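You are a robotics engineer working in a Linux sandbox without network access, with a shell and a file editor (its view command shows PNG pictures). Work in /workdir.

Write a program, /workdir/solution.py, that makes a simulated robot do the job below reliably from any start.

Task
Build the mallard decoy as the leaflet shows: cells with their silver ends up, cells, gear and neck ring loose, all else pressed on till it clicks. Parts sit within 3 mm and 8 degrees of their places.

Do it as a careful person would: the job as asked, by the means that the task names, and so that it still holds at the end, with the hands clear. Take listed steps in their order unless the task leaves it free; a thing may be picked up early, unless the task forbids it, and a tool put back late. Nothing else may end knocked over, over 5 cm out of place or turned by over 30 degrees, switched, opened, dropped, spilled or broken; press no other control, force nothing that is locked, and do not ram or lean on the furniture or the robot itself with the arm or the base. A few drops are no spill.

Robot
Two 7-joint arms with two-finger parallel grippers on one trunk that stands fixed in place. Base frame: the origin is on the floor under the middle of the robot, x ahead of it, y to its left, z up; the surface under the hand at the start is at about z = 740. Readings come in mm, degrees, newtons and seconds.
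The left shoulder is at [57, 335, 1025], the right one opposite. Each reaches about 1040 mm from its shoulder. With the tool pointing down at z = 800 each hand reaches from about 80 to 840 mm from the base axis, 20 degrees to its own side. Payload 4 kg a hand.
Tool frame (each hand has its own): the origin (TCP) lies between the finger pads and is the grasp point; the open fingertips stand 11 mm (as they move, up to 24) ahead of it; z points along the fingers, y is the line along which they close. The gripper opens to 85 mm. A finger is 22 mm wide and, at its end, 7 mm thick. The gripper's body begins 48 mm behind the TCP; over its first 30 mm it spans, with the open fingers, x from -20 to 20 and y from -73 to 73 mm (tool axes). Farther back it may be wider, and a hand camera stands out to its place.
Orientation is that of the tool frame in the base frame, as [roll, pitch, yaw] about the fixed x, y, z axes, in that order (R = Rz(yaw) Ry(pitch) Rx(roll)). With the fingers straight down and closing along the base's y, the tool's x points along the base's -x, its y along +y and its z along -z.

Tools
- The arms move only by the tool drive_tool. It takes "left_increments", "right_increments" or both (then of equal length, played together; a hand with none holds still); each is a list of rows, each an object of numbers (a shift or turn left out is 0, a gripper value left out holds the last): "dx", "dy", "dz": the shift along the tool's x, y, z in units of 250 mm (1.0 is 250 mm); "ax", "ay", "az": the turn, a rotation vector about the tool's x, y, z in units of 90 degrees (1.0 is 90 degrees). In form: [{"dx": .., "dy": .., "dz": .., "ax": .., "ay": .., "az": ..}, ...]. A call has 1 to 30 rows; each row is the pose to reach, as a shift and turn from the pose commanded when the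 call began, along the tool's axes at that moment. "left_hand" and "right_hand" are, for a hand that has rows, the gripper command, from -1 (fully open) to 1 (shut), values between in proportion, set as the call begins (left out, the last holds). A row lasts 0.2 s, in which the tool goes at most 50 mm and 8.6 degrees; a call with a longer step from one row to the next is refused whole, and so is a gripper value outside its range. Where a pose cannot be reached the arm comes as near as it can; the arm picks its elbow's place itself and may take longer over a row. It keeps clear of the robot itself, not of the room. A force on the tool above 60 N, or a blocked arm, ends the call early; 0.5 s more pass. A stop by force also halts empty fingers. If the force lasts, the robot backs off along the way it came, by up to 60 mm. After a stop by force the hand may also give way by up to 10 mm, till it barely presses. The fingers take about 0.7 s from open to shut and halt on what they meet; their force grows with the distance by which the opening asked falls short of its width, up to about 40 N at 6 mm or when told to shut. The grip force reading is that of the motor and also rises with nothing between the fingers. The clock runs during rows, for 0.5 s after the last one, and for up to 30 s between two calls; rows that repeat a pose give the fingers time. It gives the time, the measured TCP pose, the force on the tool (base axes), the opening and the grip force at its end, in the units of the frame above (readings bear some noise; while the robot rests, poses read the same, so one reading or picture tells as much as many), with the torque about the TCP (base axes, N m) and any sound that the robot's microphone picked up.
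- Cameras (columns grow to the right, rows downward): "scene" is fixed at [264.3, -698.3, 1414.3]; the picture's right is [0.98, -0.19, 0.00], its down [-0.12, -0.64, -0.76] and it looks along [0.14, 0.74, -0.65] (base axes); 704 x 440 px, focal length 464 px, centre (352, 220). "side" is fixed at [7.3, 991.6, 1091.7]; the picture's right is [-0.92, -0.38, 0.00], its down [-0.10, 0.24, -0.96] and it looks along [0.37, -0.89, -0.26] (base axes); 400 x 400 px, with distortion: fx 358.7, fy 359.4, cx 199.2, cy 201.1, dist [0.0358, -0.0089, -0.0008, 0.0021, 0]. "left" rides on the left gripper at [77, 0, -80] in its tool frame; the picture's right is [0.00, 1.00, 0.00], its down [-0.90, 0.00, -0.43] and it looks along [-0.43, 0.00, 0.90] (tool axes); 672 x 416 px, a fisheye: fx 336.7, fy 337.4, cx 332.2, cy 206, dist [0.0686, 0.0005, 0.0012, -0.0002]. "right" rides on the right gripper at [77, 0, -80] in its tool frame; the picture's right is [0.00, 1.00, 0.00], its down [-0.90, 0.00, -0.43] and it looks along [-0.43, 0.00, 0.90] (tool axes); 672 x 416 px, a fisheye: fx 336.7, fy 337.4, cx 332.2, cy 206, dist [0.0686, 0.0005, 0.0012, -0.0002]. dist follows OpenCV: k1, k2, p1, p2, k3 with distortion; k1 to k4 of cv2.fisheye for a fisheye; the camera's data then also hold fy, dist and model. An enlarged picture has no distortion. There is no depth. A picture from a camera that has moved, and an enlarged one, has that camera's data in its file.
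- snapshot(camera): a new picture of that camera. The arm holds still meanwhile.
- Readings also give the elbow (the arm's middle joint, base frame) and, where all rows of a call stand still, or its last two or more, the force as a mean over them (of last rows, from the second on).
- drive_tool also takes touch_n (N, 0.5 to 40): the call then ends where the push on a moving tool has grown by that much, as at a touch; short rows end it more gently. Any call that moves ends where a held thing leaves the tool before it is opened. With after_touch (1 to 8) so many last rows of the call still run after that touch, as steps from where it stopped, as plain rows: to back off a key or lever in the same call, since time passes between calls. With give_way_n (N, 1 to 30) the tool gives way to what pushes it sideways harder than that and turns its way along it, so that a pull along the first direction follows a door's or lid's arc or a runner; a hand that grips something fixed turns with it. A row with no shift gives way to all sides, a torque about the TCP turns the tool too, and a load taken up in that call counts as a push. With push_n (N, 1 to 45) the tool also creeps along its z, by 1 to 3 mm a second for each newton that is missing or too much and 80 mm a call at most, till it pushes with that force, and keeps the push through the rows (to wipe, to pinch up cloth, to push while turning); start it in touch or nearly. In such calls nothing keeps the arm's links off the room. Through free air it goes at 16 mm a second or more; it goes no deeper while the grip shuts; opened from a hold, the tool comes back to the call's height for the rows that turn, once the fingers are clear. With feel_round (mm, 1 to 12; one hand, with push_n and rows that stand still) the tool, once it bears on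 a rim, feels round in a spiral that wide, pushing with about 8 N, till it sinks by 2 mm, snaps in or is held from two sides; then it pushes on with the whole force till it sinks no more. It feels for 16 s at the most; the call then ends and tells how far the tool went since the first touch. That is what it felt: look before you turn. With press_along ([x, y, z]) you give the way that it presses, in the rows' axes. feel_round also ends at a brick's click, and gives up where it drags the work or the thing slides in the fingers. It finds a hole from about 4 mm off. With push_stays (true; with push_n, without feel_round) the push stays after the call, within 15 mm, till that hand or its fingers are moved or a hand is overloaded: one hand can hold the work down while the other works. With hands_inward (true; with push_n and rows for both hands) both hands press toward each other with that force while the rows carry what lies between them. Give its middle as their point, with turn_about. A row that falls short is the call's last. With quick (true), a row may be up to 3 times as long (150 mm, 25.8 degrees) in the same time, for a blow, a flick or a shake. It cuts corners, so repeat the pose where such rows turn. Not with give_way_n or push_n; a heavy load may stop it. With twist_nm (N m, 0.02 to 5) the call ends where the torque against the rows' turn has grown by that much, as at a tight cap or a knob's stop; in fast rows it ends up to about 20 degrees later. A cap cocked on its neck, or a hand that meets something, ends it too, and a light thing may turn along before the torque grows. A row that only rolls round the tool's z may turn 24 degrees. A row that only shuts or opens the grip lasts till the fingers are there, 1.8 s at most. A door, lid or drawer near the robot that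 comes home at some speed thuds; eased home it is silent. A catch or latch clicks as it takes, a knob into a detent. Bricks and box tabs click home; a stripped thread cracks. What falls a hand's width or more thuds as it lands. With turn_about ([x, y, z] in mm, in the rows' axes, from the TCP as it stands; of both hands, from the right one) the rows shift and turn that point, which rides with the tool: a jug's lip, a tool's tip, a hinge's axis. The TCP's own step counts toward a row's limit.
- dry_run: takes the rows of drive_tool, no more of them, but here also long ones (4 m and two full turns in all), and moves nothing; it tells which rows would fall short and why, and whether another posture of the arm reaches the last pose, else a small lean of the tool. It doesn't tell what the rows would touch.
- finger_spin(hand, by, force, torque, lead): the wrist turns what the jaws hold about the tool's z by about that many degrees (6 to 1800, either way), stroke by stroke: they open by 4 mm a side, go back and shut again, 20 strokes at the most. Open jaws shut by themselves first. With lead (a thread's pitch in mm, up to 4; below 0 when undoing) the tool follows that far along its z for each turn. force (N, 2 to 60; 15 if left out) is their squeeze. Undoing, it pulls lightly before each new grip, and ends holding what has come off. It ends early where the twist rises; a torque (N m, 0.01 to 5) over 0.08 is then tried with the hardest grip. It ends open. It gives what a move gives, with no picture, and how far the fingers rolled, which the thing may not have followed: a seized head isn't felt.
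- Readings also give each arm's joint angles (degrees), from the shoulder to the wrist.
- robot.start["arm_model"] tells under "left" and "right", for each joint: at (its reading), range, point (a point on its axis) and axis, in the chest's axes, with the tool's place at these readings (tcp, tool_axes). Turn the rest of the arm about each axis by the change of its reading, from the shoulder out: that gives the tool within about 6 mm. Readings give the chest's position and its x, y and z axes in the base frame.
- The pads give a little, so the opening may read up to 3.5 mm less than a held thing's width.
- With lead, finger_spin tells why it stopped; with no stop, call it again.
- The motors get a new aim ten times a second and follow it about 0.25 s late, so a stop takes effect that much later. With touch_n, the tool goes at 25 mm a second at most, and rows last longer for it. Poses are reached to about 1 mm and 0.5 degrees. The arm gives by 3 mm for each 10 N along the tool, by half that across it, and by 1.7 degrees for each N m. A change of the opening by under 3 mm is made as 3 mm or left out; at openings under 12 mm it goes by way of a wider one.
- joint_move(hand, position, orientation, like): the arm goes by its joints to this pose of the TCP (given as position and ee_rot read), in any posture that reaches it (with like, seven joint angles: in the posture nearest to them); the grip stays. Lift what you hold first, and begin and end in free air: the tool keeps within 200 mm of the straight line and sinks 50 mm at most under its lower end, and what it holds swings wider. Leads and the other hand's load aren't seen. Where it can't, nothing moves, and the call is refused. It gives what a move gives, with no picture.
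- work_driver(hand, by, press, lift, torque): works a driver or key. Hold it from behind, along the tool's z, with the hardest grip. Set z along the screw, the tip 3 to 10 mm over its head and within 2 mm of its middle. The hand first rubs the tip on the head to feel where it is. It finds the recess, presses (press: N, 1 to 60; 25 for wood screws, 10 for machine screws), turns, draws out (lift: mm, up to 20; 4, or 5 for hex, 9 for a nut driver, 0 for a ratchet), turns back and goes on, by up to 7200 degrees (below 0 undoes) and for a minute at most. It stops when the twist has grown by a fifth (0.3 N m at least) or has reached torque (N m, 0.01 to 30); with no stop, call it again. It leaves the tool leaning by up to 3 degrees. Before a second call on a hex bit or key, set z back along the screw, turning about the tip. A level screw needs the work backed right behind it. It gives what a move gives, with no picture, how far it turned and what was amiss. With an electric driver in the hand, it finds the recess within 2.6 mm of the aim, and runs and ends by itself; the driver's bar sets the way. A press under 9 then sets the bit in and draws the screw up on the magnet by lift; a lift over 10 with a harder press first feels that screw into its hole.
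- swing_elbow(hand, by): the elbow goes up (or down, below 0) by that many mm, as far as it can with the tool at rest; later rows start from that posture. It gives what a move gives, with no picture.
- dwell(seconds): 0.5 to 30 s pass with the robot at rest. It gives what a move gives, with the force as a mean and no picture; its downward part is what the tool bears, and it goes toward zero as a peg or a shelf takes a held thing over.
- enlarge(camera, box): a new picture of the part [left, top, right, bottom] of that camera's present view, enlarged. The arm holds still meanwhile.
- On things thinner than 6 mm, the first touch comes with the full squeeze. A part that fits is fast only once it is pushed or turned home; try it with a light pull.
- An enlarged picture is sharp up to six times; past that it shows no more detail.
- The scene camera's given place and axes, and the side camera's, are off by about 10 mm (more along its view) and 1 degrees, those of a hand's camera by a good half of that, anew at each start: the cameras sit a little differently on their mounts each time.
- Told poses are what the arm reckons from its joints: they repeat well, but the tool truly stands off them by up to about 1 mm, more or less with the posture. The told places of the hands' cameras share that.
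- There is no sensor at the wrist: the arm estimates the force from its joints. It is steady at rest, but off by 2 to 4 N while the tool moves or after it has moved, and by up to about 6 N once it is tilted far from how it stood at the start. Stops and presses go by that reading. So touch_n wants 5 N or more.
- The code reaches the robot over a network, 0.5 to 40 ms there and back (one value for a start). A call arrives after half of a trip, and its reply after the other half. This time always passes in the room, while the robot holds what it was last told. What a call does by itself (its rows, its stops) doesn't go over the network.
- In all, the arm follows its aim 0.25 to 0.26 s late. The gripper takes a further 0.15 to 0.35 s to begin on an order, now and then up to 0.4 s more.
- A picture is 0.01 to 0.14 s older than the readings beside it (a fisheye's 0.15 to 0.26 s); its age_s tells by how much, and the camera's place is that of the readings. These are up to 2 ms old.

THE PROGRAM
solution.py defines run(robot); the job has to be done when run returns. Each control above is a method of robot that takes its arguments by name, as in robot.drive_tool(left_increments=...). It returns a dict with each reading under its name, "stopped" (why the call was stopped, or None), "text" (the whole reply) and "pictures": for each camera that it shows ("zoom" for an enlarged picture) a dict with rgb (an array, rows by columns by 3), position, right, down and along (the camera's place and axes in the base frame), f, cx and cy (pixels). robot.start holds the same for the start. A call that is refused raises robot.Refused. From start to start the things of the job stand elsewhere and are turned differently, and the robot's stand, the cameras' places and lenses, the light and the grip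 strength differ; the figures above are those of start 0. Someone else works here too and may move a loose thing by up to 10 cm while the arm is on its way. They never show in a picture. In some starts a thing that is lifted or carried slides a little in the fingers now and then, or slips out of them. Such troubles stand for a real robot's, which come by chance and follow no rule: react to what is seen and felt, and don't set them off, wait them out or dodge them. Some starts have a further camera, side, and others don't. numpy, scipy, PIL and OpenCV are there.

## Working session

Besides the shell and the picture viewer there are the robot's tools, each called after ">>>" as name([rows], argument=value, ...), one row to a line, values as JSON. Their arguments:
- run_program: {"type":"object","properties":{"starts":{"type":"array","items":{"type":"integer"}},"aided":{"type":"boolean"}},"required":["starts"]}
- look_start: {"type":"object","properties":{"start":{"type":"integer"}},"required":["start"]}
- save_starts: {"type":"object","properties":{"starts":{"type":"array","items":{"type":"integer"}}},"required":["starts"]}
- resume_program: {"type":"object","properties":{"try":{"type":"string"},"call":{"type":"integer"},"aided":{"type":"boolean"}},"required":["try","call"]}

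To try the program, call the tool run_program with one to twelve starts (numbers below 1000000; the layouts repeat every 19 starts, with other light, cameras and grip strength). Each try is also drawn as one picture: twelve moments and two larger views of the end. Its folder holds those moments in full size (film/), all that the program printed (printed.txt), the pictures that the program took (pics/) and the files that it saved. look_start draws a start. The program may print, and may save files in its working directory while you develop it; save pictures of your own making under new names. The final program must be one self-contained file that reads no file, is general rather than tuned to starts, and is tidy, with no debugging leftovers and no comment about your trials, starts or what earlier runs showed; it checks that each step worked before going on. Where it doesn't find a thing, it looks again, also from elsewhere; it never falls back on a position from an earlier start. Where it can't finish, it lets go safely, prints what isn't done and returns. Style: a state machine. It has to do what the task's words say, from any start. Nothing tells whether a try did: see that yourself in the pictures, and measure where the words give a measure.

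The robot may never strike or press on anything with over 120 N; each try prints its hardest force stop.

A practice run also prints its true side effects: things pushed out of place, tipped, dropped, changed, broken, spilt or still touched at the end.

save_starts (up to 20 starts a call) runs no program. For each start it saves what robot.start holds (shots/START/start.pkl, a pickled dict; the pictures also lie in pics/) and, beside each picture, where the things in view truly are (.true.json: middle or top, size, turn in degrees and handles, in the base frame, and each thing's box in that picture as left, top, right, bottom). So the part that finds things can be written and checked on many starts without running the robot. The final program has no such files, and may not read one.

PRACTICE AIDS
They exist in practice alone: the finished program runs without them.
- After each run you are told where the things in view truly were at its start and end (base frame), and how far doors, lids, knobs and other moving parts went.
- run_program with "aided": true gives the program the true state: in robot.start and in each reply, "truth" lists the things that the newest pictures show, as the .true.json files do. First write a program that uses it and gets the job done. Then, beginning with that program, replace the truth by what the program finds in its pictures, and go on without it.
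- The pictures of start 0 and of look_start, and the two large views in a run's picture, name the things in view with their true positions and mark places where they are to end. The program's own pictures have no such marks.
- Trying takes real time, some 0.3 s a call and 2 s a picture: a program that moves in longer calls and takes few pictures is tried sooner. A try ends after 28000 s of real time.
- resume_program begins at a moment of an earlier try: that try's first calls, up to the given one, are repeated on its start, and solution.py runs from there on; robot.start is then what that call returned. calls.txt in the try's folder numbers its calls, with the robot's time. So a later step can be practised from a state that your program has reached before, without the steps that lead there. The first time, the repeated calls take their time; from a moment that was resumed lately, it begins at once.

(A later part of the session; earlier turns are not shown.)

```bash
cd /workdir && cat src/45_scene.py src/60_planner.py
```

```text
# ----------------------------------------------------------------------------
# What stands where
# ----------------------------------------------------------------------------


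class Terrain:
    """The heights of what stands on the table, as maps that widen it by several margins."""

    CELL = 2.0
    CORNER = np.array([0.0, -900.0])
    SHAPE = np.array([650, 900])
    MARGINS = (2, 4, 8, 14, 30)

    def __init__(self, bodies, floor=0.0):
        heights = np.full(self.SHAPE, floor, np.float32)
        for body, place in bodies:
            points = apply(place, body.skin)
            np.maximum.at(heights, self.cells(points), (points[:, 2] - TABLE_Z).astype(np.float32))
        self.maps = {}
        for margin in self.MARGINS:
            side = 2 * round(margin / self.CELL) + 1
            shape = cv2.MORPH_RECT if side == 3 else cv2.MORPH_ELLIPSE
            self.maps[margin] = cv2.dilate(heights, cv2.getStructuringElement(shape, (side, side)))

    def cells(self, points):
        cells = np.clip(((points[..., :2] - self.CORNER) / self.CELL).astype(int), 0, self.SHAPE - 1)
        return cells[..., 0], cells[..., 1]

    def headroom(self, points, margin):
        """How far the lowest of the points (last axis but one) stays above the widened things."""
        return (points[..., 2] - TABLE_Z - self.maps[margin][self.cells(points)]).min(-1)

    def lets_pass(self, points, way):
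        """Whether the points get into the open on that way, and nowhere closer to anything than they are."""
        passing = points + np.r_[0.0, np.linspace(0.2, 1.0, 12)][:, None, None] * way
        clashes = (self.headroom(passing[:, :, None], 14) < -1.0).sum(1)
        return clashes[-1] == 0 and clashes[1:].max() <= 0.8 * clashes[0]

    def elbow_room(self, points):
        """How far each point on the table is from the nearest thing."""
        free = cv2.distanceTransform((self.maps[2] == 0).astype(np.uint8), cv2.DIST_L2, 5)
        return free[self.cells(points)] * self.CELL


@dataclass(eq=False)
class Thing:
    kind: Kind
    place: np.ndarray = None    # where it was last seen
    seen: bool = False          # whether it is taken to be there still
    on_hull: np.ndarray = None  # its pose in the hull's frame while it rides on the hull
    in_hand: np.ndarray = None  # its pose in the tool's frame while it is held
    seat: np.ndarray = None     # the seat in which it has been fitted
    conviction: float = 0.3     # how much speaks for the way round that it is taken to lie
    attempts: int = 0

    @property
    def middle(self):
        return apply(self.place, self.kind.body.centre)

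    @property
    def on_table(self):
        return self.on_hull is None and self.in_hand is None

    def overlaps(self, body, place):
        """Whether it is known to stand where a body would be."""
        if not self.seen or self.in_hand is not None:
            return False
        own, points = self.kind.body, apply(inverse(self.place) @ place, np.vstack([body.skin[::5], body.centre]))
        near = points[np.linalg.norm(points - own.centre, axis=1) < own.radius]
        return own.distance(near).min(initial=0.0) < -2.0


class Scene:
    # How far a pose may be off along and about each axis before a picture is taken.
    ON_TABLE = (4.0, 4.0, 1.0, 0.1, 0.1, 5.0)
    ASKEW = (3.0, 3.0, 2.0, 4.0, 4.0, 4.0)
    CLOSE_UP = (1.5, 1.5, 0.6, 0.15, 0.15, 0.7)
    IN_HAND = (0.5, 0.25, 0.3, 0.15, 0.2, 0.15)
    SLID = (2.0, 0.4, 1.2, 0.6, 3.0, 0.6)
    IN_SEAT = (0.4, 0.4, 2.0, 0.5, 0.5, 3.0)
    FOUND, KEPT = 0.52, 0.42

    def __init__(self):
        self.hull, self.leaflet = Thing(HULL), Thing(LEAFLET)
        self.parts = [Thing(kind) for step in STEPS for kind in step]
        self.others = [Thing(BLOCK), Thing(TIN), Thing(TIN)]
        self.things = [self.hull, self.leaflet, *self.parts, *self.others]
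        self.laden_hull = HULL.body
        self.borders = None

    def body(self, kind):
        return self.laden_hull if kind is HULL else kind.body

    @property
    def riders(self):
        return [part for part in self.parts if part.on_hull is not None]

    def terrain(self, *without):
        """What stands on the table; until it is staked out, the tallest thing may stand anywhere."""
        return Terrain([(t.kind.body, t.place) for t in self.things if t.place is not None and t.in_hand is None and t not in without],
                       LEAFLET.body.points[:, 2].max() if self.borders is None else 0.0)

    def put(self, thing, place):
        """Notes where a thing stands on the table."""
        thing.place, thing.seen = place, True
        for rider in self.riders:
            rider.place = self.hull.place @ rider.on_hull

    def board(self, part, on_hull):
        """Notes where a part rides on the hull, or with None that it doesn't."""
        part.on_hull = on_hull
        if on_hull is not None:
            part.place, part.seen = self.hull.place @ on_hull, True
        self.laden_hull = HULL.body.carrying([(t.kind.body, t.on_hull) for t in self.riders])

    def screen(self, view, without=None):
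        """The view, with the other things that are known as its blockers."""
        riders_apart = self.hull.seen and without is not self.hull
        view.blockers[1:] = [(t.kind.body, t.place if t.in_hand is None else view.tool @ t.in_hand) for t in self.things
                             if t.seen and t is not without and (t.on_hull is None or riders_apart)]
        return view

    def candidates(self, view, kind, slack):
        """Fits of a kind in its rests, on the patches of its key colours."""
        for colour, point, least, most in kind.keys:
            pixels, areas = view.patches(colour)
            for rest in kind.rests:
                key = apply(rest, point)
                spots = view.onto_level(pixels, TABLE_Z + key[2])
                sizes = areas / view.scale(spots) ** 2
                likely = (sizes > least) & (sizes < most) & (np.abs(spots[:, :2] - [650, 0]) < [500, 780]).all(1)
                reach = slack + 5.0 + 0.25 * math.sqrt(most)
                yaw = 180.0 / kind.turns if abs(rest[2, 2]) > 0.99 else 180.0
                for spot in spots[likely]:
                    yield hunt(view, self.body(kind), shift(*(spot - key)) @ rest, shift(*spot), (reach, reach, 0, 0, 0, yaw),
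                               np.add(self.ON_TABLE, [0, 0, slack, 0, 0, 0]))

    def strays(self, views, kind, around):
        """Fits of a part in any pose, also on top of something, where its colour shows in all views of a place."""
        (colour, core), radius = kind.core or kind.keys[0][:2], kind.body.radius
        points = around + 90.0 * Z + lattice((220.0, 220.0, 88.0), radius / 7.0)
        room = self.terrain(*(t for t in self.things if not t.seen)).headroom
        points = points[(room(points[:, None], 30) < 1.5 * radius) & (room(points[:, None], 2) > -8.0)]
        shown = np.zeros((len(views), len(points)), bool)
        for view, row in zip(views, shown):
            alike = view.blockers[:1] + [(body, place) for body, place in view.blockers if body in (kind.body, LEAFLET.body)]
            side = round(9.0 * view.scale(around))
            row[:] = view.sample(cv2.blur(view.mask(colour, alike), (side, side)), points) > 50
        points, shown = points[shown.sum(0) > 1], shown[:, shown.sum(0) > 1]
        points = points[np.all([row | view.hidden(points, 2.0) for view, row in zip(views, shown)], 0)]
        tiles = np.floor(points[:, :2] / (3.0 * radius)) @ [1000, 1]
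        names, counts = np.unique(tiles, return_counts=True)
        for name in names[np.argsort(-counts)[:8]]:
            yield tumble(views, kind.body, [a @ shift(*np.negative(core)) for a in kind.attitudes], points[tiles == name], self.ASKEW)

    def settle(self, view, kind, place, reach=3.0):
        """The fit near a pose in which a thing has come to rest."""
        place, spread = (place, self.ASKEW) if kind.askew(place) else (kind.level(place), self.ON_TABLE)
        return refine([view], self.body(kind), place, shift(*apply(place, kind.body.centre)), spread, reach)

    def detect(self, views, kind, slack=0.0, around=None):
        """Finds the missing things of a kind where the views together speak most for them; around a point, in any pose."""
        missing = [t for t in self.things if t.kind is kind and not t.seen and t.on_table]
        found, least = [], 0.6 * kind.body.radius * len(views) * (around is not None)
        for view in [self.screen(view) for view in views if missing]:
            for fit in self.candidates(view, kind, slack):
                if fit.support > self.FOUND:
                    fits = [fit] + [self.settle(v, kind, kind.level(fit.place), 4.0) for v in views if v is not view]
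                    if fit.telling or sum(f.share for f in fits) > 0.7:
                        found.append((sum(f.evidence for f in fits), fit.place, self.things))
        if missing and kind.seats and around is not None and len(views) > 1:
            alike = [t for t in self.parts if t.kind is kind]
            for fit in self.strays(views, kind, around):
                if fit.support > self.FOUND:
                    found.append((fit.evidence, fit.place, alike))
                    if fit.evidence > 2.0 * least:
                        break
        for evidence, place, rivals in sorted(found, key=lambda f: -f[0]):
            if missing and evidence > least and not any(t.overlaps(kind.body, place) for t in rivals):
                thing = min(missing, key=lambda t: 1e3 if t.place is None else gap(t.place, place)[0])
                missing.remove(thing)
                self.put(thing, place)
                thing.conviction = Thing.conviction
                for view in views:
                    self.tell_ends(self.screen(view, thing), thing)

    def credit(self, view, kind, place):
        """How much a view speaks for the way round that a part lies in a pose."""
        eye = apply(inverse(place), view.camera[:3, 3])
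        if kind.token is None:
            return refine([view], kind.hollow, place, place, self.IN_SEAT, 1.0).evidence / 5.0 if eye[2] < 0.0 else 0.0
        colour, marks = kind.token
        points = apply(place, marks)
        points = points[view.frames(points) & ~view.hidden(points) & ~kind.body.hides(eye, marks + 1.2 * unit(eye - marks))]
        share = view.sample(view.mask(colour, ()), points).sum() / 255.0 / max(len(points), 1)
        return min(10.0 * share - 1.0, 1.0) * len(np.unique(view.project(points).round(), axis=0)) / 60.0

    def tell_ends(self, view, thing):
        """Turns a thing end for end in the mind where the views so far speak for that."""
        kind = thing.kind
        if kind.waist is None:
            return
        thing.conviction += self.credit(view, kind, thing.place) - self.credit(view, kind, thing.place @ kind.end_for_end)
        if thing.conviction < 0.0:
            thing.conviction, thing.place = -thing.conviction, thing.place @ kind.end_for_end
            if thing.on_hull is not None:
                self.board(thing, thing.on_hull @ kind.end_for_end)

    def follow(self, view, thing):
        """Refits a thing on the table; tells whether the view shows it. One that should show but doesn't goes missing."""
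        fit = self.settle(self.screen(view, thing), thing.kind, thing.place)
        if fit.telling and fit.support > self.KEPT:
            self.put(thing, fit.place)
            self.tell_ends(view, thing)
        elif fit.telling:
            thing.seen = False
            if not thing.kind.askew(thing.place):
                self.detect([view], thing.kind)
        return fit.telling and thing.seen

    def update(self, view, without=None):
        """Follows the things on the table whose middles a view frames."""
        for thing in self.things:
            if thing.seen and thing.on_table and thing not in (self.leaflet, without) and view.frames(thing.middle):
                self.follow(view, thing)

    def follow_hull(self, view, point):
        """Refits the hull with the picture's own measure round a point on it; tells whether it is still there."""
        fit = refine([self.screen(view, self.hull)], self.laden_hull, self.hull.place, shift(*point), self.CLOSE_UP, 2.5, 1500)
        if fit.support > self.KEPT:
            self.put(self.hull, fit.place)
        return fit.support > self.KEPT or fit.length < 60.0

    def follow_load(self, view, part, jolted=False):
        """Refits a part in the hand; that it has slid is believed only where it fits clearly better so."""
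        body, guess = part.kind.body, view.tool @ part.in_hand
        fit = refine([self.screen(view, part)], body, guess, view.tool, self.IN_HAND, 0.8, 700)
        for slid in (refine([view], body, guess, view.tool, self.SLID, 1.5, 700),
                     hunt(view, body, guess, view.tool, (8, 0, 12, 0, 24, 0), self.SLID, keep=4)):
            if slid.evidence > fit.evidence + (0.05 if jolted else 0.09) * fit.length:
                fit = slid
        if fit.support > self.KEPT:
            part.in_hand = inverse(view.tool) @ fit.place
        return fit.support > self.KEPT

    def follow_rider(self, view, part):
        """Refits a part in or over its seat; tells whether the view shows it there."""
        self.screen(view, part)
        half = part.kind.entry / 2
        guess = self.hull.place @ part.on_hull
        guess[2, 3] += part.kind.seats[0][2, 3] + half - part.on_hull[2, 3]
        fit = hunt(view, part.kind.body, guess, guess, (0, 0, half + 3.0, 0, 0, 8.0 * (part.kind.turns < ROUND)), self.IN_SEAT)
        fit = refine([view], part.kind.body, fit.place, fit.place, self.IN_SEAT, 1.0, 700)
        if fit.support > self.KEPT:
            self.board(part, inverse(self.hull.place) @ fit.place)
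            self.tell_ends(view, part)
        return fit.support > self.KEPT

    def find_leaflet(self, views):
        """Sets the leaflet where white lies within its sheet and wood round it."""
        across, up = (g.ravel() for g in np.meshgrid(np.linspace(-204, 204, 13), [0.02, 0.06, 0.3, 0.6, 0.95]))
        inside = np.column_stack([152 * up, across, 265 * up])
        outside = np.vstack([[(-7, y, 0) for y in np.linspace(-204, 204, 13)],
                             [(152 * u, y, 265 * u) for u in (0.0, 0.1, 0.6, 0.9) for y in (-218, 218)]])
        points, within = np.vstack([inside, outside]), np.arange(len(inside) + len(outside)) < len(inside)
        masks = [[cv2.blur(self.screen(v, self.leaflet).mask(colour), (5, 5)) / 255.0 for colour in ("white", "wood")]
                 for v in views]
        best = np.array([750.0, 0.0, 0.0])
        for span in ((260, 360, 14), (24, 36, 4), (5, 7, 1)):
            grid = best + np.stack(np.meshgrid(*(np.linspace(-s, s, n) for s, n in zip(span, (21, 21, 7)))), -1).reshape(-1, 3)
            places = np.array([shift(x, y, TABLE_Z) @ turn(Z, yaw) for x, y, yaw in grid])
            merit = 0.0
            for view, (white, wood) in zip(views, masks):
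                merit = (merit + view.sample(white, apply(places, points)) @ np.where(within, 0.5, -1.0)
                         + view.sample(wood, apply(places, points)) @ np.where(within, -3.0, 0.5))
            best = grid[merit.argmax()]
        if merit.max() > 15.0:
            self.put(self.leaflet, places[merit.argmax()])

    def stake_out(self):
        """Takes the ground between the things that stand on the table for table."""
        self.borders = ConvexHull([t.middle[:2] for t in self.things if t.seen]).equations

    def overstep(self, points):
        """How far each point lies outside of the ground that is known to be table."""
        return (points[..., :2] @ self.borders[:, :2].T + self.borders[:, 2]).max(-1)

    def free_spots(self, terrain, radius):
        """The freest point in each square of the table before the robot, if that much is free round it."""
        squares = np.array([(x, y) for x in (260.0, 390.0, 520.0) for y in np.arange(-390.0, 390.0, 130.0)])
        points = squares[:, None] + np.stack(np.meshgrid(*[np.arange(0.0, 130.0, 10.0)] * 2), -1).reshape(-1, 2)
        room = terrain.elbow_room(points) * (self.overstep(points) < 0.0)
        return points[np.arange(len(points)), room.argmax(1)][room.max(1) > radius]


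# ----------------------------------------------------------------------------
# Choosing hands, grips and the stops at which a part is regripped
# ----------------------------------------------------------------------------


@dataclass(eq=False)
class Stop:
    """A pose for a part: in the hull's frame, or in the base frame for one on the table."""

    place: np.ndarray
    on_hull: bool = False

    def located(self, hull):
        return hull.place @ self.place if self.on_hull else self.place


class Planner:
    REGRIP = 5.0
    AWKWARD, HOPELESS = 5.0, 20.0
    WORKPLACE = np.array([480.0, 0.0])

    def __init__(self, arms, scene, part):
        self.arms, self.scene, self.part, self.kind = arms, scene, part, part.kind
        self.terrain, self.grips = scene.terrain(part), list(part.kind.grips)
        self.most_slant = 0.6 if part.kind.askew(part.place) else 0.2
        if part is scene.hull:
            self.grips += [replace(grip, tool=rider.on_hull @ grip.tool, cost=1.0)
                           for rider in scene.riders if rider.kind is BACK and rider.seat is not None for grip in BACK.grips]
        if not np.isfinite(self.taking(self.grips).min()):
            self.grips += part.kind.cramped_grips + self.handiest(part.kind.odd_grips)

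    def handiest(self, grips):
        """The best of the grips with which the part can be taken where it is: three for each attitude of the tool."""
        costs, attitudes = self.taking(grips).min((0, 1)) if grips else [], {}
        for i in np.argsort(costs)[:np.isfinite(costs).sum()]:
            attitudes.setdefault(grips[i].tool[:3, :3].tobytes(), []).append(grips[i])
        return [grip for alike in attitudes.values() for grip in alike[:3]]

    @cached_property
    def seats(self):
        """The free seats in which the part keeps clear of what stands round the hull."""
        scene = self.scene
        around = scene.terrain(self.part, scene.hull, *scene.riders)
        return [Stop(seat, True) for seat in self.kind.seats if not any(seat is t.seat for t in scene.parts)
                and around.headroom(apply(scene.hull.place @ seat, self.kind.body.cloud), 14) > 5.0]

    @cached_property
    def waysides(self):
        """The poses on the table in which the part can be let go and taken anew."""
        kind = self.kind
        return [Stop(shift(x, y, TABLE_Z) @ turn(Z, yaw) @ rest) for rest in kind.rests
                for x, y in self.scene.free_spots(self.terrain, np.hypot(*apply(rest, kind.body.points).T[:2]).max() + 32.0)
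                for yaw in range(0, 360 // kind.turns if rest is kind.rests[0] else 360, 30)]

    def rate(self, tools, grip, most_lift, on_hull):
        """Costs [pose, arm] of holding the tool so, and how far above each pose it has to stay."""
        lean = np.degrees(np.arccos(np.clip(-tools[:, 2, 2], -1.0, 1.0)))
        costs, lifts = np.full((len(tools), len(self.arms)), np.inf), np.zeros(len(tools))
        chosen = np.flatnonzero((lean < 68.0) & (np.abs(tools[:, 2, 1]) < self.most_slant))
        if not len(chosen):
            return costs, lifts
        tools, (pads, rest) = tools[chosen], hand_clouds(grip.opening)
        pads, rest = apply(tools, pads + Z * (fingertip(grip.width) - fingertip(grip.opening))), apply(tools, rest)
        room = self.terrain.headroom
        lift = np.maximum(np.maximum(0.6 - room(pads, 2), 5.0 - room(rest, 8)), 0.0)
        cost = (lean[chosen] / np.where(on_hull[chosen], 20.0, 35.0)) ** 2 + (tools[:, 2, 1] / 0.3) ** 2
        cost += grip.cost + lift / 8.0 + 1.0 * (lift > 0.0)
        cost += 1.0 * (room(pads, 4) + lift < 0.0) + 0.5 * (room(pads, 8) + lift < 0.0)
        cost += 1.0 * (room(rest, 14) + lift < 4.0) + 0.5 * (room(rest, 30) + lift < 4.0)
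        cost[lift > most_lift[chosen]] = np.inf
        for i, arm in enumerate(self.arms):
            strain = [arm.kinematics.solve(t)[1].min(1) for t in (tools, tools @ shift(z=-60.0), shift(z=60.0) @ tools)]
            costs[chosen, i] = cost + sum(strain) / 3.0
        lifts[chosen] = lift
        return costs, lifts

    def tabulate(self, stops, grips):
        """Costs [stop, symmetry, arm, grip] and lifts [stop, symmetry, grip]."""
        kind = self.kind
        places = np.array([stop.located(self.scene.hull) for stop in stops]).reshape(-1, 1, 4, 4) @ kind.symmetries
        on_hull = np.repeat([stop.on_hull for stop in stops], kind.turns)
        rated = [self.rate((places @ grip.tool).reshape(-1, 4, 4), grip, np.where(on_hull, kind.early, kind.drop), on_hull)
                 for grip in grips]
        costs, lifts = (np.stack(column, -1) for column in zip(*rated))
        return costs.reshape(len(stops), kind.turns, *costs.shape[1:]), lifts.reshape(len(stops), kind.turns, len(grips))

    def outlook(self, stops):
        """What remains to be paid from each stop, and from each [arm, grip]."""
        costs, lifts = self.tabulate(stops, self.grips)
        placing, taking = costs.min(1), np.where(lifts[:, :, None] > 0.0, np.inf, costs).min(1)
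        seat = np.array([stop.on_hull for stop in stops], bool)
        values = np.where(seat, 0.0, np.inf)
        for _ in range(4):
            onward = (placing + values[:, None, None]).min(0, initial=np.inf)
            values = np.where(seat, 0.0, self.REGRIP + (taking + onward).min((1, 2)))
        return values, onward

    def taking(self, grips):
        """Costs [symmetry, arm, grip] of taking the part where it is."""
        costs, lifts = self.tabulate([Stop(self.part.place)], grips)
        return np.where(lifts[0, :, None] > 0.0, np.inf, costs[0])

    def allows(self, arm, grip):
        return np.isfinite(self.taking([grip])[0, self.arms.index(arm), 0])

    def awkwardness(self):
        """The cost of the best way into a seat, if the part can be taken at all."""
        graspable = np.isfinite(self.taking(self.grips).min())
        return min(self.outlook(self.seats)[1].min(), self.HOPELESS) if graspable else self.HOPELESS

    def cheapest(self, costs):
        if np.isfinite(costs.min()):
            symmetry, arm, index = np.unravel_index(costs.argmin(), costs.shape)
            grip = self.grips[index]
            return self.arms[arm], replace(grip, tool=self.kind.symmetries[symmetry] @ grip.tool)

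    def pick(self):
        """The arm and the grip with which to take the part, or None."""
        costs = self.taking(self.grips)
        if self.kind is HULL:
            return self.cheapest(costs)
        total = costs + self.outlook(self.seats)[1]
        if total.min() > costs.min() + self.REGRIP + 1.0:
            total = costs + self.outlook(self.seats + self.waysides)[1]
        return self.cheapest(total)

    def place(self, arm, grip, on_table):
        """The stop for the part in an arm's hand, the symmetry to arrive in and the lift; at worst, where it came from."""
        held, stops = [replace(grip, tool=inverse(self.part.in_hand))], self.seats
        costs, lifts = self.tabulate(stops, held)
        total = costs[..., self.arms.index(arm), 0]
        if on_table or total.min(initial=np.inf) > self.REGRIP + 1.0:
            stops = self.seats + self.waysides
            costs, lifts = self.tabulate(stops, held)
            total = costs[..., self.arms.index(arm), 0] + np.minimum(self.outlook(stops)[0], 100.0)[:, None]
            total[:len(self.seats) * on_table] = np.inf
        if np.isfinite(total.min(initial=np.inf)):
            stop, symmetry = np.unravel_index(total.argmin(), total.shape)
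            return stops[stop], self.kind.symmetries[symmetry], lifts[stop, symmetry, 0]
        return Stop(self.part.place), np.eye(4), 0.0

    def fingertip(self, start, way):
        """The arm and the tool's pose with which shut fingers go that way from a point, or None."""
        tools = np.array([shift(*start) @ turn(Z, yaw) @ frame(Y, -Z) @ turn(Y, lean) @ shift(z=-fingertip(0))
                          for yaw in range(0, 360, 15) for lean in (0, -12, 12, -24, 24)])
        costs = sum(self.rate(shift(*(share * way)) @ tools, Grip(None, 0, 0), np.full(len(tools), 1.5), np.ones(len(tools), bool))[0]
                    for share in (0.0, 0.5, 1.0))
        if np.isfinite(costs.min()):
            index, arm = np.unravel_index(costs.argmin(), costs.shape)
            return self.arms[arm], tools[index]

    def tow(self):
        """The arm, the pose of shut fingers on the part, and the way that draws it into the open; or None."""
        points = apply(self.part.place, self.kind.body.skin)
        top = np.r_[self.part.middle[:2], points[np.linalg.norm((points - self.part.middle)[:, :2], axis=1) < 11.0, 2].max()]
        ways = np.array([apply(turn(Z, yaw), 35.0 * X) for yaw in range(0, 360, 20)])
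        cloud = apply(self.part.place, self.kind.body.cloud)
        room = self.terrain.elbow_room(cloud + ways[:, None, None] * np.array([0.3, 0.6, 1.0])[:, None, None]).min(2).sum(1)
        inward = self.scene.overstep(top + ways) <= max(self.scene.overstep(top), 0.0)
        for way in ways[np.argsort(-room * inward)[:4]]:
            plan = self.fingertip(top, way)
            if plan is not None:
                return *plan, way

    def slide(self, parts):
        """A shift of the hull over free table that makes the parts less awkward to fit, or None."""
        scene, hull, start = self.scene, self.scene.hull, self.scene.hull.place
        around = scene.terrain(hull, *scene.riders)
        cloud = apply(start, scene.laden_hull.cloud)
        shifts = np.array([(x, y, 0.0) for x in range(-240, 121, 40) for y in range(-160, 161, 40) if x or y])
        shifts = sorted(shifts, key=lambda s: np.linalg.norm(start[:2, 3] + s[:2] - self.WORKPLACE) + 0.3 * np.linalg.norm(s))
        free = (s for s in shifts if scene.overstep(start[:3, 3] + s) < 0.0 and around.lets_pass(cloud, s))
        best, least = None, np.inf
        for s in (np.zeros(3), *islice(free, 12)):
            scene.put(hull, shift(*s) @ start)
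            cost = sum(max(Planner(self.arms, scene, part).awkwardness() - self.AWKWARD / 2, 0.0) for part in parts)
            scene.put(hull, start)
            if cost < least:
                best, least = (s, cost - 1.0) if s.any() else (None, cost - 2.0)
            if least <= 0.0:
                break
        return best
```

```bash
cd /workdir && cat src/40_vision.py src/50_arm.py
```

```text
# ----------------------------------------------------------------------------
# Fitting bodies to the edges in pictures
# ----------------------------------------------------------------------------


class Sight:
    """A pinhole camera on a hand, with the things that may hide others from it."""

    def __init__(self, tool, mount, opening, focal=300.0, middle=(360.0, 180.0), size=(720, 360)):
        self.tool, self.camera = tool, tool @ mount
        self.focal, self.middle, self.size = focal, np.array(middle), np.array(size)
        self.blockers = [(hand_body(opening), tool)]

    def project(self, points):
        local = (points - self.camera[:3, 3]) @ self.camera[:3, :3]
        return self.focal * local[..., :2] / np.maximum(local[..., 2:], 1.0) + self.middle

    def onto_level(self, pixels, z):
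        """Where the rays of pixels meet the level z."""
        flat = (np.asarray(pixels, float) - self.middle) / self.focal
        rays = flat @ self.camera[:3, :2].T + self.camera[:3, 2]
        return self.camera[:3, 3] + rays * (z - self.camera[2, 3]) / np.minimum(rays[..., 2:], -0.05)

    def scale(self, point):
        """Pixels per millimetre at a point."""
        return self.focal / np.maximum((point - self.camera[:3, 3]) @ self.camera[:3, 2], 30.0)

    def frames(self, points):
        pixels = self.project(points)
        return ((pixels > 4.0) & (pixels < self.size - 5.0)).all(-1)

    def unscreened(self):
        """The same sight with nothing in its way."""
        bare = copy(self)
        bare.blockers = []
        return bare

    def hidden(self, points, margin=1.0):
        hidden = np.zeros(len(points), bool)
        for body, place in self.blockers:
            into = inverse(place)
            eye, local = apply(into, self.camera[:3, 3]), apply(into, points)
            near = np.linalg.norm(np.cross(unit(local - eye), body.centre - eye), axis=1) < body.radius + margin
            if (near & ~hidden).any():
                hidden[near] |= body.hides(eye, local[near], margin)
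        return hidden


class View(Sight):
    """A sight with its picture."""

    FAINT_EDGE = 0.16
    ORIENTATIONS = 8
    WOOD = np.array([0.82, 0.686, 0.49], np.float32)
    # Hue, saturation and value of each colour, once the picture is balanced on the table's wood.
    COLOURS = {
        "red": ((-15, 0.38, 0.3), (11.5, 1.0, 9.0)),
        "orange": ((12, 0.56, 0.25), (24, 1.0, 9.0)),
        "chestnut": ((8, 0.3, 0.22), (23, 0.6, 0.68)),
        "taupe": ((12, 0.12, 0.25), (45, 0.33, 0.74)),
        "wood": ((28, 0.3, 0.5), (41, 0.55, 1.05)),
        "yellow": ((43, 0.35, 0.7), (68, 1.0, 9.0)),
        "pale": ((37.5, 0.13, 0.86), (68, 0.38, 9.0)),
        "green": ((105, 0.18, 0.12), (165, 1.0, 0.9)),
        "blue": ((198, 0.25, 0.2), (222, 1.0, 9.0)),
        "violet": ((223, 0.17, 0.4), (250, 1.0, 9.0)),
        "black": ((-60, 0.0, 0.0), (300, 0.34, 0.43)),
        "steel": ((-60, 0.0, 0.5), (300, 0.22, 9.0)),
        "white": ((-60, 0.0, 0.76), (300, 0.2, 9.0)),
    }

    def __init__(self, picture, tool, mount, opening):
        self.rgb = picture["rgb"]
        super().__init__(tool, mount, opening, picture["f"], (picture["cx"] - 0.5, picture["cy"] - 0.5), self.rgb.shape[1::-1])
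        tone = cv2.GaussianBlur(np.sqrt(self.rgb.astype(np.float32) + 8.0), (0, 0), 1.3)
        gx, gy = (cv2.Sobel(tone, -1, *order, scale=1 / 8) for order in ((1, 0), (0, 1)))
        self.tensor = np.dstack([(gx * gx).sum(2), (gx * gy).sum(2), (gy * gy).sum(2)])
        self.coarse_maps = {}

    @cached_property
    def hsv(self):
        rgb = cv2.GaussianBlur(self.rgb.astype(np.float32) / 255.0, (0, 0), 1.0)
        wood = cv2.inRange(cv2.cvtColor(rgb, cv2.COLOR_RGB2HSV), (22, 0.22, 0.45), (50, 0.6, 1.0)) > 0
        if wood.mean() > 0.05:
            rgb *= self.WOOD / np.median(rgb[wood], 0)
        hsv = cv2.cvtColor(rgb, cv2.COLOR_RGB2HSV)
        hsv[..., 0] = (hsv[..., 0] + 60.0) % 360.0 - 60.0
        return hsv

    def mask(self, colour, blockers=None):
        """The pixels of a colour, but for those of the blockers."""
        mask = cv2.inRange(self.hsv, *self.COLOURS[colour])
        for body, place in self.blockers if blockers is None else blockers:
            for solid in body.solids:
                pixels = np.clip(self.project(apply(place, solid)), -1e4, 1e4).astype(np.int32)
                outline = cv2.convexHull(pixels)
                cv2.fillConvexPoly(mask, outline, 0)
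                cv2.polylines(mask, [outline], True, 0, 5)
        return mask

    def sample(self, image, points):
        """What an image of the picture's size holds at points; 0 beyond its border."""
        pixels = np.clip(np.rint(self.project(points)) + 1, 0, self.size + 1).astype(int)
        return np.pad(image, 1)[pixels[..., 1], pixels[..., 0]]

    @cached_property
    def over_table(self):
        """The pixels within the outline of the broad stretches of wood."""
        wood = cv2.morphologyEx(cv2.inRange(self.hsv, *self.COLOURS["wood"]), cv2.MORPH_OPEN, np.ones((9, 9), np.uint8))
        _, labels, stats, _ = cv2.connectedComponentsWithStats(wood)
        areas = stats[:, cv2.CC_STAT_AREA] * (np.arange(len(stats)) > 0)
        broad = cv2.findNonZero((areas > 0.2 * areas.max())[labels].astype(np.uint8))
        if broad is None or self.scale(self.onto_level(self.size / 2, TABLE_Z)) > 1.8:
            return np.ones(wood.shape, bool)
        return cv2.fillConvexPoly(np.zeros_like(wood), cv2.convexHull(broad), 1) > 0

    def patches(self, colour):
        """The middle and the area, in pixels, of each patch of a colour on the table."""
        mask = cv2.morphologyEx(self.mask(colour), cv2.MORPH_OPEN, np.ones((3, 3), np.uint8))
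        _, _, stats, middles = cv2.connectedComponentsWithStats(mask)
        middles, areas = middles[1:], stats[1:, cv2.CC_STAT_AREA]
        on_table = self.over_table[middles[:, 1].astype(int), middles[:, 0].astype(int)]
        return middles[on_table], areas[on_table]

    @staticmethod
    def across(tensor, nx, ny):
        """The squared contrast of edges that face the way (nx, ny)."""
        along = tensor[..., 0] * nx * nx + 2 * tensor[..., 1] * nx * ny + tensor[..., 2] * ny * ny
        return np.maximum(4 * along - 3 * (tensor[..., 0] + tensor[..., 2]), 0.0)

    def coarse_edges(self, cell):
        """Edge evidence for each orientation, on a grid of cells that many pixels wide."""
        if cell not in self.coarse_maps:
            maps = []
            for t in np.arange(self.ORIENTATIONS) * np.pi / self.ORIENTATIONS:
                contrast = self.across(self.tensor, np.float32(math.cos(t)), np.float32(math.sin(t)))
                evidence = cv2.dilate(contrast / (contrast + np.float32(4 * self.FAINT_EDGE ** 2)),
                                      np.ones((cell | 1, cell | 1), np.uint8))[::cell, ::cell]
                maps.append(np.pad(cv2.GaussianBlur(evidence, (3, 3), 0.7), 1, constant_values=0.1))
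            self.coarse_maps[cell] = np.array(maps)
        return self.coarse_maps[cell]

    def edges_near(self, pixels, normals, reach, keep=5):
        """Offsets and strengths of the edges that cross each normal within reach pixels."""
        steps = np.arange(-reach - 1, reach + 2, dtype=np.float32)
        grid = (pixels[:, None] + steps[:, None] * normals[:, None]).astype(np.float32)
        tensor = cv2.remap(self.tensor, grid, None, cv2.INTER_LINEAR)
        contrast = np.sqrt(self.across(tensor, normals[:, :1], normals[:, 1:]))
        before, here, after = contrast[:, :-2], contrast[:, 1:-1], contrast[:, 2:]
        strength = np.where((here > before) & (here >= after), here ** 2 / (here ** 2 + self.FAINT_EDGE ** 2), 0.0)
        offsets = steps[1:-1] + 0.5 * (before - after) / np.minimum(before - 2 * here + after, -1e-6)
        best = np.argsort(-strength * (1.0 - 0.5 * np.abs(steps[1:-1]) / reach), 1)[:, :keep]
        return np.take_along_axis(offsets, best, 1), np.take_along_axis(strength, best, 1)


def trace(view, body, place, count, framed=True):
    """About count points on the visible edges of a body, and the edges' normals in the picture.

    Also gives the share of the edges that is neither hidden by other things nor out of the picture,
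    and their length in pixels.
    """
    vertices = apply(place, body.vertices)
    pixels = view.project(vertices)
    loops = [loop[cv2.convexHull(pixels[loop].astype(np.float32), returnPoints=False)[:, 0]]
             for loop in body.outlines] + body.lines
    starts, ends = np.concatenate(loops), np.concatenate([np.roll(loop, -1) for loop in loops])
    chords = pixels[ends] - pixels[starts]
    lengths = np.linalg.norm(chords, axis=1)
    reached = np.cumsum(lengths)
    marks = (np.arange(count) + 0.5) * reached[-1] / count
    side = np.searchsorted(reached, marks)
    back = ((reached[side] - marks) / lengths[side])[:, None]
    points = vertices[ends[side]] * (1 - back) + vertices[starts[side]] * back
    into = inverse(place)
    own = ~body.hides(apply(into, view.camera[:3, 3]), apply(into, points))
    seen = own & ~view.hidden(points) & (view.frames(points) | (not framed))
    normals = unit(chords[side] @ [[0.0, 1.0], [-1.0, 0.0]])
    return points[seen], normals[seen], seen.sum() / max(own.sum(), 1), reached[-1] * seen.mean()


def lattice(span, pitch):
    """The points of a grid that reaches that far each way along each axis."""
    ranges = [np.linspace(-s, s, 2 * math.ceil(s / p - 0.3) + 1) if s > 0.3 * p else np.zeros(1)
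              for s, p in np.broadcast(span, pitch)]
    return np.stack(np.meshgrid(*ranges), -1).reshape(-1, len(ranges))


def twisted(place, axes, twists):
    """The pose, turned about the axes by each rotation vector."""
    return [axes @ from_step(np.r_[0.0, 0.0, 0.0, twist]) @ inverse(axes) @ place for twist in twists]


def sweep(views, body, places, shifts, step, apart, keep):
    """The best of the poses at their best shifts, judged to about step mm; they differ by apart degrees or more."""
    cells = [max(round(step * view.scale(apply(places[0], body.centre))), 2) for view in views]
    found = []
    for place in places:
        merit = np.zeros(len(shifts))
        for view, cell in zip(views, cells):
            maps = view.coarse_edges(cell)
            points, normals, share, _ = trace(view, body, place, int(60 + 25 * len(body.lines) ** 0.8), framed=False)
            slants = np.rint(np.arctan2(normals[:, 1], normals[:, 0]) / np.pi * len(maps)).astype(int) % len(maps)
            spots = np.rint(view.project(points + shifts[:, None]) / cell).astype(int) + 1
            spots = np.clip(spots, 0, np.array(maps.shape[:0:-1]) - 1)
            merit += share * (maps[slants, spots[..., 1], spots[..., 0]] - 0.3).sum(1) / max(len(points), 1)
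        found.append((merit.max(), shift(*shifts[merit.argmax()]) @ place))
    best = []
    for _, place in sorted(found, key=lambda f: -f[0]):
        if len(best) < keep and all(gap(place, other)[1] > apart for other in best):
            best.append(place)
    return best


@dataclass(eq=False)
class Fit:
    """A body's pose, how well a picture bears it out (0 to 1), and how much of it the picture shows."""

    place: np.ndarray
    support: float = 0.0
    share: float = 0.0
    length: float = 0.0
    information: np.ndarray = None

    @property
    def telling(self):
        """Whether the picture shows enough of the body to judge by."""
        return self.share > 0.5 or self.length > 220.0

    @property
    def evidence(self):
        """Millimetres of edge that speak for the pose, less those that speak against it."""
        return (self.support - 0.45) * self.length


def measure(view, body, place, axes, reach, count):
    """For points on a body's edges: how they move with each step along the axes, and the edges near them (mm)."""
    points, normals, share, length = trace(view, body, place, count)
    if len(points) < 12:
        return None
    scale, pixels = view.scale(apply(place, body.centre)), view.project(points)
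    moves = [axes[:3, k] for k in range(3)]
    moves += [np.cross(axes[:3, k], points - axes[:3, 3]) * np.pi / 180 for k in range(3)]
    rows = np.stack([((view.project(points + 0.01 * m) - pixels) * normals).sum(1) for m in moves], 1)
    offsets, strengths = view.edges_near(pixels, normals, math.ceil(reach * scale) + 2)
    return rows / (0.01 * scale), offsets / scale, strengths, [share], [length / scale]


def refine(views, body, place, axes, spread, reach=2.0, count=400):
    """Pulls a pose onto the edges within reach mm; spread tells how far it may be off along the axes."""
    prior, stiffness = place, np.diag(1.0 / np.maximum(spread, 1e-3) ** 2)
    noise = max(body.roughness, 0.9 / np.mean([view.scale(apply(place, body.centre)) for view in views]))
    for width in (max(reach, 3 * noise), max(reach / 3, 2 * noise), 2 * noise):
        measures = [m for view in views if (m := measure(view, body, place, axes, 2 * width, count))]
        if not measures:
            return Fit(prior)
        rows, offsets, strengths, shares, lengths = map(np.concatenate, zip(*measures))
        strayed = to_step(inverse(axes) @ place @ inverse(prior) @ axes)
        step = np.zeros(6)
        for sigma in np.geomspace(width, max(width / 3, noise), 8):
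            match = strengths * np.exp(-0.5 * ((offsets - (rows @ step)[:, None]) / sigma) ** 2)
            weights = match / (match.sum(1, keepdims=True) + 0.15) * 30.0 / (count * noise ** 2)
            information = rows.T @ (rows * weights.sum(1)[:, None])
            step = np.linalg.solve(information + stiffness, rows.T @ (weights * offsets).sum(1) - stiffness @ strayed)
        place = axes @ from_step(step) @ inverse(axes) @ place
    misfit = (offsets - (rows @ step)[:, None]) / max(0.3, 1.5 * noise)
    support = (strengths * np.exp(-0.5 * misfit ** 2)).max(1).mean()
    return Fit(place, support, shares.max(), lengths.sum(), information)


def hunt(view, body, guess, axes, span, spread, keep=3):
    """The best fit round a guess: span gives the shifts and turns along the axes."""
    middle = apply(guess, body.centre)
    step = max(3.0 / view.scale(middle), 1.0, body.radius / 30.0, max(span[:3]) / 14.0)
    pitch = math.degrees(1.5 * step / (body.radius + np.linalg.norm(middle - axes[:3, 3])))
    places = sweep([view], body, twisted(guess, axes, lattice(span[3:], pitch)),
                   lattice(span[:3], step) @ axes[:3, :3].T, step, 2.5 * pitch, keep)
    pivots = [shift(*(apply(place @ inverse(guess), axes[:3, 3]) - axes[:3, 3])) @ axes for place in places]
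    fits = [refine([view], body, place, pivot, spread, 1.3 * step) for place, pivot in zip(places, pivots)]
    return max(fits, key=lambda f: f.evidence, default=Fit(guess))


def tumble(views, body, attitudes, points, spread):
    """The best fit in any of the attitudes, or between them, with their origin near one of the points."""
    middle, pitch, step = points.mean(0), ATTITUDE_PITCH, body.radius / 7.0
    places = sweep([view.unscreened() for view in views], body, [shift(*middle) @ a for a in attitudes],
                   points - middle, step, 1.0, 12)
    for keep in (5, 3):
        pitch, step = pitch / 2.5, step / 1.8
        places = [near for place in places
                  for near in twisted(place, shift(*apply(place, body.centre)), lattice([pitch] * 3, pitch))]
        places = sweep(views, body, places, lattice([2 * step] * 3, step), step, 3 * pitch, keep)
    places += [place @ shift(*body.centre) @ turn(axis, 180) @ shift(*-body.centre) for place in places for axis in (X, Y)]
    fits = [refine(views, body, place, shift(*apply(place, body.centre)), spread, 2 * step) for place in places]
    return max(fits, key=lambda f: f.evidence, default=Fit(np.eye(4)))


def calibrate(views, fits, axes):
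    """The camera's mount that lets free fits of one thing on the table agree, and their worst misfit."""
    loose = np.diag([0.3, 0.3, 0.3, 0.03, 0.03, 0.03]) ** 2
    weights = [np.linalg.cholesky(np.linalg.inv(np.linalg.inv(f.information + 1e-6 * np.eye(6)) + loose)).T for f in fits]
    level = shift(*fits[0].place[:2, 3], TABLE_Z) @ turn(Z, heading(fits[0].place[:, 0]))

    def misfits(x):
        mount, place = CAMERA_MOUNT @ from_step(x[:6]), level @ from_step(x[6:])
        steps = [to_step(inverse(axes) @ v.tool @ mount @ inverse(v.camera) @ f.place @ inverse(place) @ axes)
                 for v, f in zip(views, fits)]
        return np.concatenate([x / [6, 6, 6, 0.6, 0.6, 0.6, 50, 50, 0.4, 0.05, 0.05, 10],
                               *(w @ step for w, step in zip(weights, steps))])

    found = least_squares(misfits, np.zeros(12))
    return CAMERA_MOUNT @ from_step(found.x[:6]), np.abs(found.fun[12:]).max()


# ----------------------------------------------------------------------------
# One arm with its hand and camera
# ----------------------------------------------------------------------------


class Arm:
    ROW_KEYS = ("dx", "dy", "dz", "ax", "ay", "az")
    ROW_UNITS = np.array([250.0, 250.0, 250.0, 90.0, 90.0, 90.0])
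    ROW_SHIFT, ROW_TURN = 45.0, 8.3
    HEADROOM, CRUISING_HEIGHT, JOINT_SAG = 25.0, 80.0, 35.0
    TOUCH_N = 7.0
    GIVE = 0.65  # mm for each newton of push
    SCATTER = np.array([0.4, 0.4, 0.4, 0.12, 0.12, 0.12])  # of the poses that are reached

    def __init__(self, robot, hand):
        start = robot.start
        chest = pose(np.array(start["chest axes"]).T, start["chest position"])
        self.robot, self.hand = robot, hand
        self.side = 1.0 if hand == "left" else -1.0
        self.kinematics = Kinematics(start["arm_model"][hand], chest)
        self.home = frame(-Y, -Z, (380.0, self.side * 500.0, TABLE_Z + 350.0))
        lens = start["pictures"][hand]
        self.lens = lens["f"], lens["dist"][0], np.array([lens["cx"], lens["cy"]]), np.array(lens["rgb"].shape[1::-1])
        self.mount, self.calibrated = CAMERA_MOUNT, False
        self.snaps, self.load, self.other, self.settled = 0, None, None, False
        self.halted(start)

    def read(self, reply):
        rotation = Rotation.from_euler("xyz", reply[f"{self.hand}_ee_rot"], degrees=True).as_matrix()
        self.tool = pose(rotation, reply[f"{self.hand}_position"])
        self.joints = np.array(reply[f"{self.hand}_joint angles"], float)
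        self.force = np.array(reply[f"{self.hand}_contact_force"], float)
        self.width = float(reply[f"{self.hand}_gripper_width"])

    def halted(self, reply):
        """A stop leaves the commanded pose, from which all rows count, about where the tool stands."""
        self.read(reply)
        self.aim, self.certainty = self.tool, np.zeros((6, 6))
        self.reckon()

    def reckon(self):
        """Draws the commanded pose toward the poses that were reached in free air since the last stop."""
        rows = np.eye(6)
        rows[:3, 3:] = np.radians(np.cross(np.eye(3), self.aim[:3, 3])).T
        rows /= self.SCATTER[:, None]
        miss = np.r_[(self.tool - self.aim)[:3, 3], to_step(self.tool @ inverse(self.aim))[3:]] / self.SCATTER
        self.certainty = 0.95 * self.certainty + rows.T @ rows
        self.aim, self.reckoned_at = from_step(np.linalg.solve(self.certainty, rows.T @ miss)) @ self.aim, self.tool

    def moved(self, reply, goal):
        """Takes in the reply to a move; tells whether the move ran to its end."""
        self.read(reply)
        self.aim, self.settled = goal, False
        self.snaps += any(sound in str(reply.get("heard")) for sound in ("snap", "click"))
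        if reply["stopped"]:
            self.halted(reply)
            self.other.halted(reply)
        return not reply["stopped"]

    def drive(self, poses, opening=None, touch=None):
        """Plays one row for each pose; tells whether the call ran to its end."""
        start = self.aim
        rows = [dict(zip(self.ROW_KEYS, map(float, to_step(inverse(start) @ p) / self.ROW_UNITS))) for p in poses]
        order = {f"{self.hand}_increments": rows}
        if opening is not None:
            order[f"{self.hand}_hand"] = float(np.clip(1.0 - 2.0 * opening / FULL_OPENING, -1.0, 1.0))
        if touch is not None:
            order["touch_n"] = touch
        reply = self.robot.drive_tool(**order)
        if not self.moved(reply, poses[-1]) and "row's line" in reply["stopped"]:
            way, goal = unit(poses[-1][:3, 3] - start[:3, 3]), poses[-1][:3, 3]
            self.aim = pose(self.aim[:3, :3], goal + way * ((self.tool[:3, 3] - goal) @ way))
        return not reply["stopped"]

    def play(self, poses, opening=None, touch=None):
        return all(self.drive(poses[i:i + 24], opening, touch) for i in range(0, len(poses), 24))

    def steps(self, a, b, pitch):
        distance, angle = gap(a, b)
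        return line(a, b, max(1, math.ceil(distance / pitch), math.ceil(angle / self.ROW_TURN)))

    def move(self, goal, pitch=15.0):
        """Goes straight to the goal by pitch mm a row; tells whether nothing stopped it."""
        return self.play(self.steps(self.aim, goal, pitch))

    def feel(self, goal, pitch=3.0):
        """Goes straight to the goal till it touches something; tells how far it stayed short."""
        self.play(self.steps(self.aim, goal, pitch), touch=self.TOUCH_N)
        return gap(self.aim, goal)[0]

    def set_opening(self, opening):
        self.drive([self.aim], opening)

    def press(self, force, floor):
        """Pushes straight down till something snaps in, or the force or the height of the floor is reached; then lets up."""
        snaps, start, idle = self.snaps, self.aim, self.force
        for _ in range(14):
            if self.snaps > snaps or self.force[2] > min(idle[2] + force, 54.0) or self.tool[2, 3] < floor:
                break
            push = self.force - idle
            step = np.r_[0.25 * push[:2], -np.clip(self.GIVE * (force + 1.0 - push[2]), 1.0, 4.0)]
            if not self.drive([shift(*step) @ self.aim] * 2):
                break
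        self.move(shift(z=self.tool[2, 3] - start[2, 3] + 0.3) @ start, 8.0)

    def cloud(self, opening=0):
        """Points all over the hand and what it holds, in the tool frame."""
        load = [apply(self.load.in_hand, self.load.kind.body.cloud)] if self.load else []
        return np.vstack([*hand_clouds(round(max(self.width, opening))), *load])

    def posture_for(self, goal):
        postures, costs = self.kinematics.solve(goal)
        costs = costs[0] + np.abs(postures[0] - self.joints).max(1) / 200.0
        return postures[0, costs.argmin()]

    def reaches(self, tools):
        return np.isfinite(self.kinematics.solve(tools)[1].min(1))

    def raised(self, tools, terrain, cloud):
        """The poses, high enough for a cloud of points in the tool frame to travel, and within reach."""
        tools, points = tools.copy(), apply(tools, cloud)
        lack = np.maximum(self.HEADROOM - terrain.headroom(points, 30), TABLE_Z + self.CRUISING_HEIGHT - points[..., 2].min(-1))
        tools[..., 2, 3] += np.maximum(lack, 0.0)
        return self.kinematics.within_reach(tools)

    def route(self, goal, terrain, cloud):
        """Rows that follow the joints' direct way to the goal, raised over what stands beneath."""
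        posture = self.posture_for(goal)
        shares = np.linspace(0.0, 1.0, 12 + int(np.abs(posture - self.joints).max()))
        tools = self.kinematics.forward(self.joints + shares[:, None] * (posture - self.joints))[0]
        first, last = to_step(inverse(tools[0]) @ self.aim), to_step(inverse(tools[-1]) @ goal)
        tools = tools @ np.array([from_step(first + s * (last - first)) for s in shares])
        lifts = ndimage.maximum_filter1d(self.raised(tools, terrain, cloud)[:, 2, 3] - tools[:, 2, 3], 7)
        tools[:, 2, 3] += np.minimum(np.maximum.accumulate(lifts), np.maximum.accumulate(lifts[::-1])[::-1])
        way = [self.aim, *self.kinematics.within_reach(tools), goal]
        way = [p for a, b in zip(way, way[1:]) for p in line(a, b, 1 + int(gap(a, b)[0] / 6.0))]
        rows, anchor = [], self.aim
        for here, ahead in zip(way, way[1:]):
            distance, angle = gap(anchor, ahead)
            if distance > self.ROW_SHIFT or angle > self.ROW_TURN:
                rows.append(here)
                anchor = here
        return rows + [goal]

    def travel(self, goal, terrain, opening=None):
        """Goes through free air to above the goal and feels its way down; tells whether it got there."""
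        cloud = self.cloud(opening or 0)
        above = self.raised(goal, terrain, cloud)
        if not self.play(self.route(above, terrain, cloud), opening):
            return False
        if not (self.arrived() or self.drive([above] * 3) and self.arrived() or self.untwist(above, terrain, cloud)):
            return False
        return gap(above, goal)[0] < 1.0 or self.feel(goal, 5.0) < 1.0 and self.arrived()

    def arrived(self):
        """Whether the tool stands where it was sent, in free air."""
        distance, angle = gap(self.tool, self.aim)
        there = distance < 2.5 + 0.007 * gap(self.tool, self.reckoned_at)[0] and angle < 1.5
        if there:
            self.reckon()
        return there

    def untwist(self, goal, terrain, cloud):
        """Goes to the goal by the joints, where the arm could not follow the rows; tells whether it got there."""
        begin, posture = self.joints, self.posture_for(goal)
        vias = np.linspace(begin, posture, 1 + math.ceil(np.abs(posture - begin)[:6].max() / 40.0))
        tools = self.raised(np.array([self.tool, *self.kinematics.forward(vias[1:-1])[0], goal]), terrain, cloud)
        for via, tool in zip(vias, self.kinematics.within_reach(shift(z=self.JOINT_SAG) @ tools)):
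            angles = Rotation.from_matrix(tool[:3, :3]).as_euler("xyz", degrees=True)
            try:
                reply = self.robot.joint_move(hand=self.hand, position=tool[:3, 3].tolist(),
                                              orientation=angles.tolist(), like=via.tolist())
            except self.robot.Refused:
                return False
            if not self.moved(reply, tool):
                return False
        return self.move(goal) and self.arrived()

    def vantage(self, point, height, yaw, aside=0.0):
        """The least leaning pose, if there is one, whose camera looks at a point from that height."""
        out = unit((point - self.kinematics.shoulder) * [1, 1, 0])
        tools = np.array([frame(np.cross(-Z, out), -Z, point) @ turn(Y, lean) @ turn(Z, yaw) @ shift(0, aside, 0)
                          @ shift(z=-height / math.cos(math.radians(lean))) @ turn(Y, 18) @ shift(*-CAMERA_MOUNT[:3, 3])
                          for lean in (0, 10, 20, 30, 40, -10)])
        return next(iter(tools[self.reaches(tools)]), None)

    def photograph(self, point, radius):
        """A view of a ball round a point, from where the hand stands."""
        if not self.settled:
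            self.read(self.robot.dwell(seconds=0.5))
            self.settled = True
        focal, bulge, middle, size = self.lens
        local = apply(inverse(self.tool @ self.mount), point)
        off_axis = math.atan2(math.hypot(*local[:2]), local[2])
        half = np.clip(math.atan2(radius, np.linalg.norm(local)) * focal, 36.0, size[1] / 2)
        centre = np.clip(middle + unit(local[:2]) * off_axis * (1 + bulge * off_axis ** 2) * focal, half, size - half)
        picture = self.robot.enlarge(camera=self.hand, box=[int(v) for v in (*(centre - half), *(centre + half))])["pictures"]["zoom"]
        axes = Rotation.from_matrix(np.column_stack([picture[k] for k in ("right", "down", "along")]))
        self.tool = pose(axes.as_matrix() @ CAMERA_MOUNT[:3, :3].T, self.tool[:3, 3])
        return View(picture, self.tool, self.mount, round(self.width))
```

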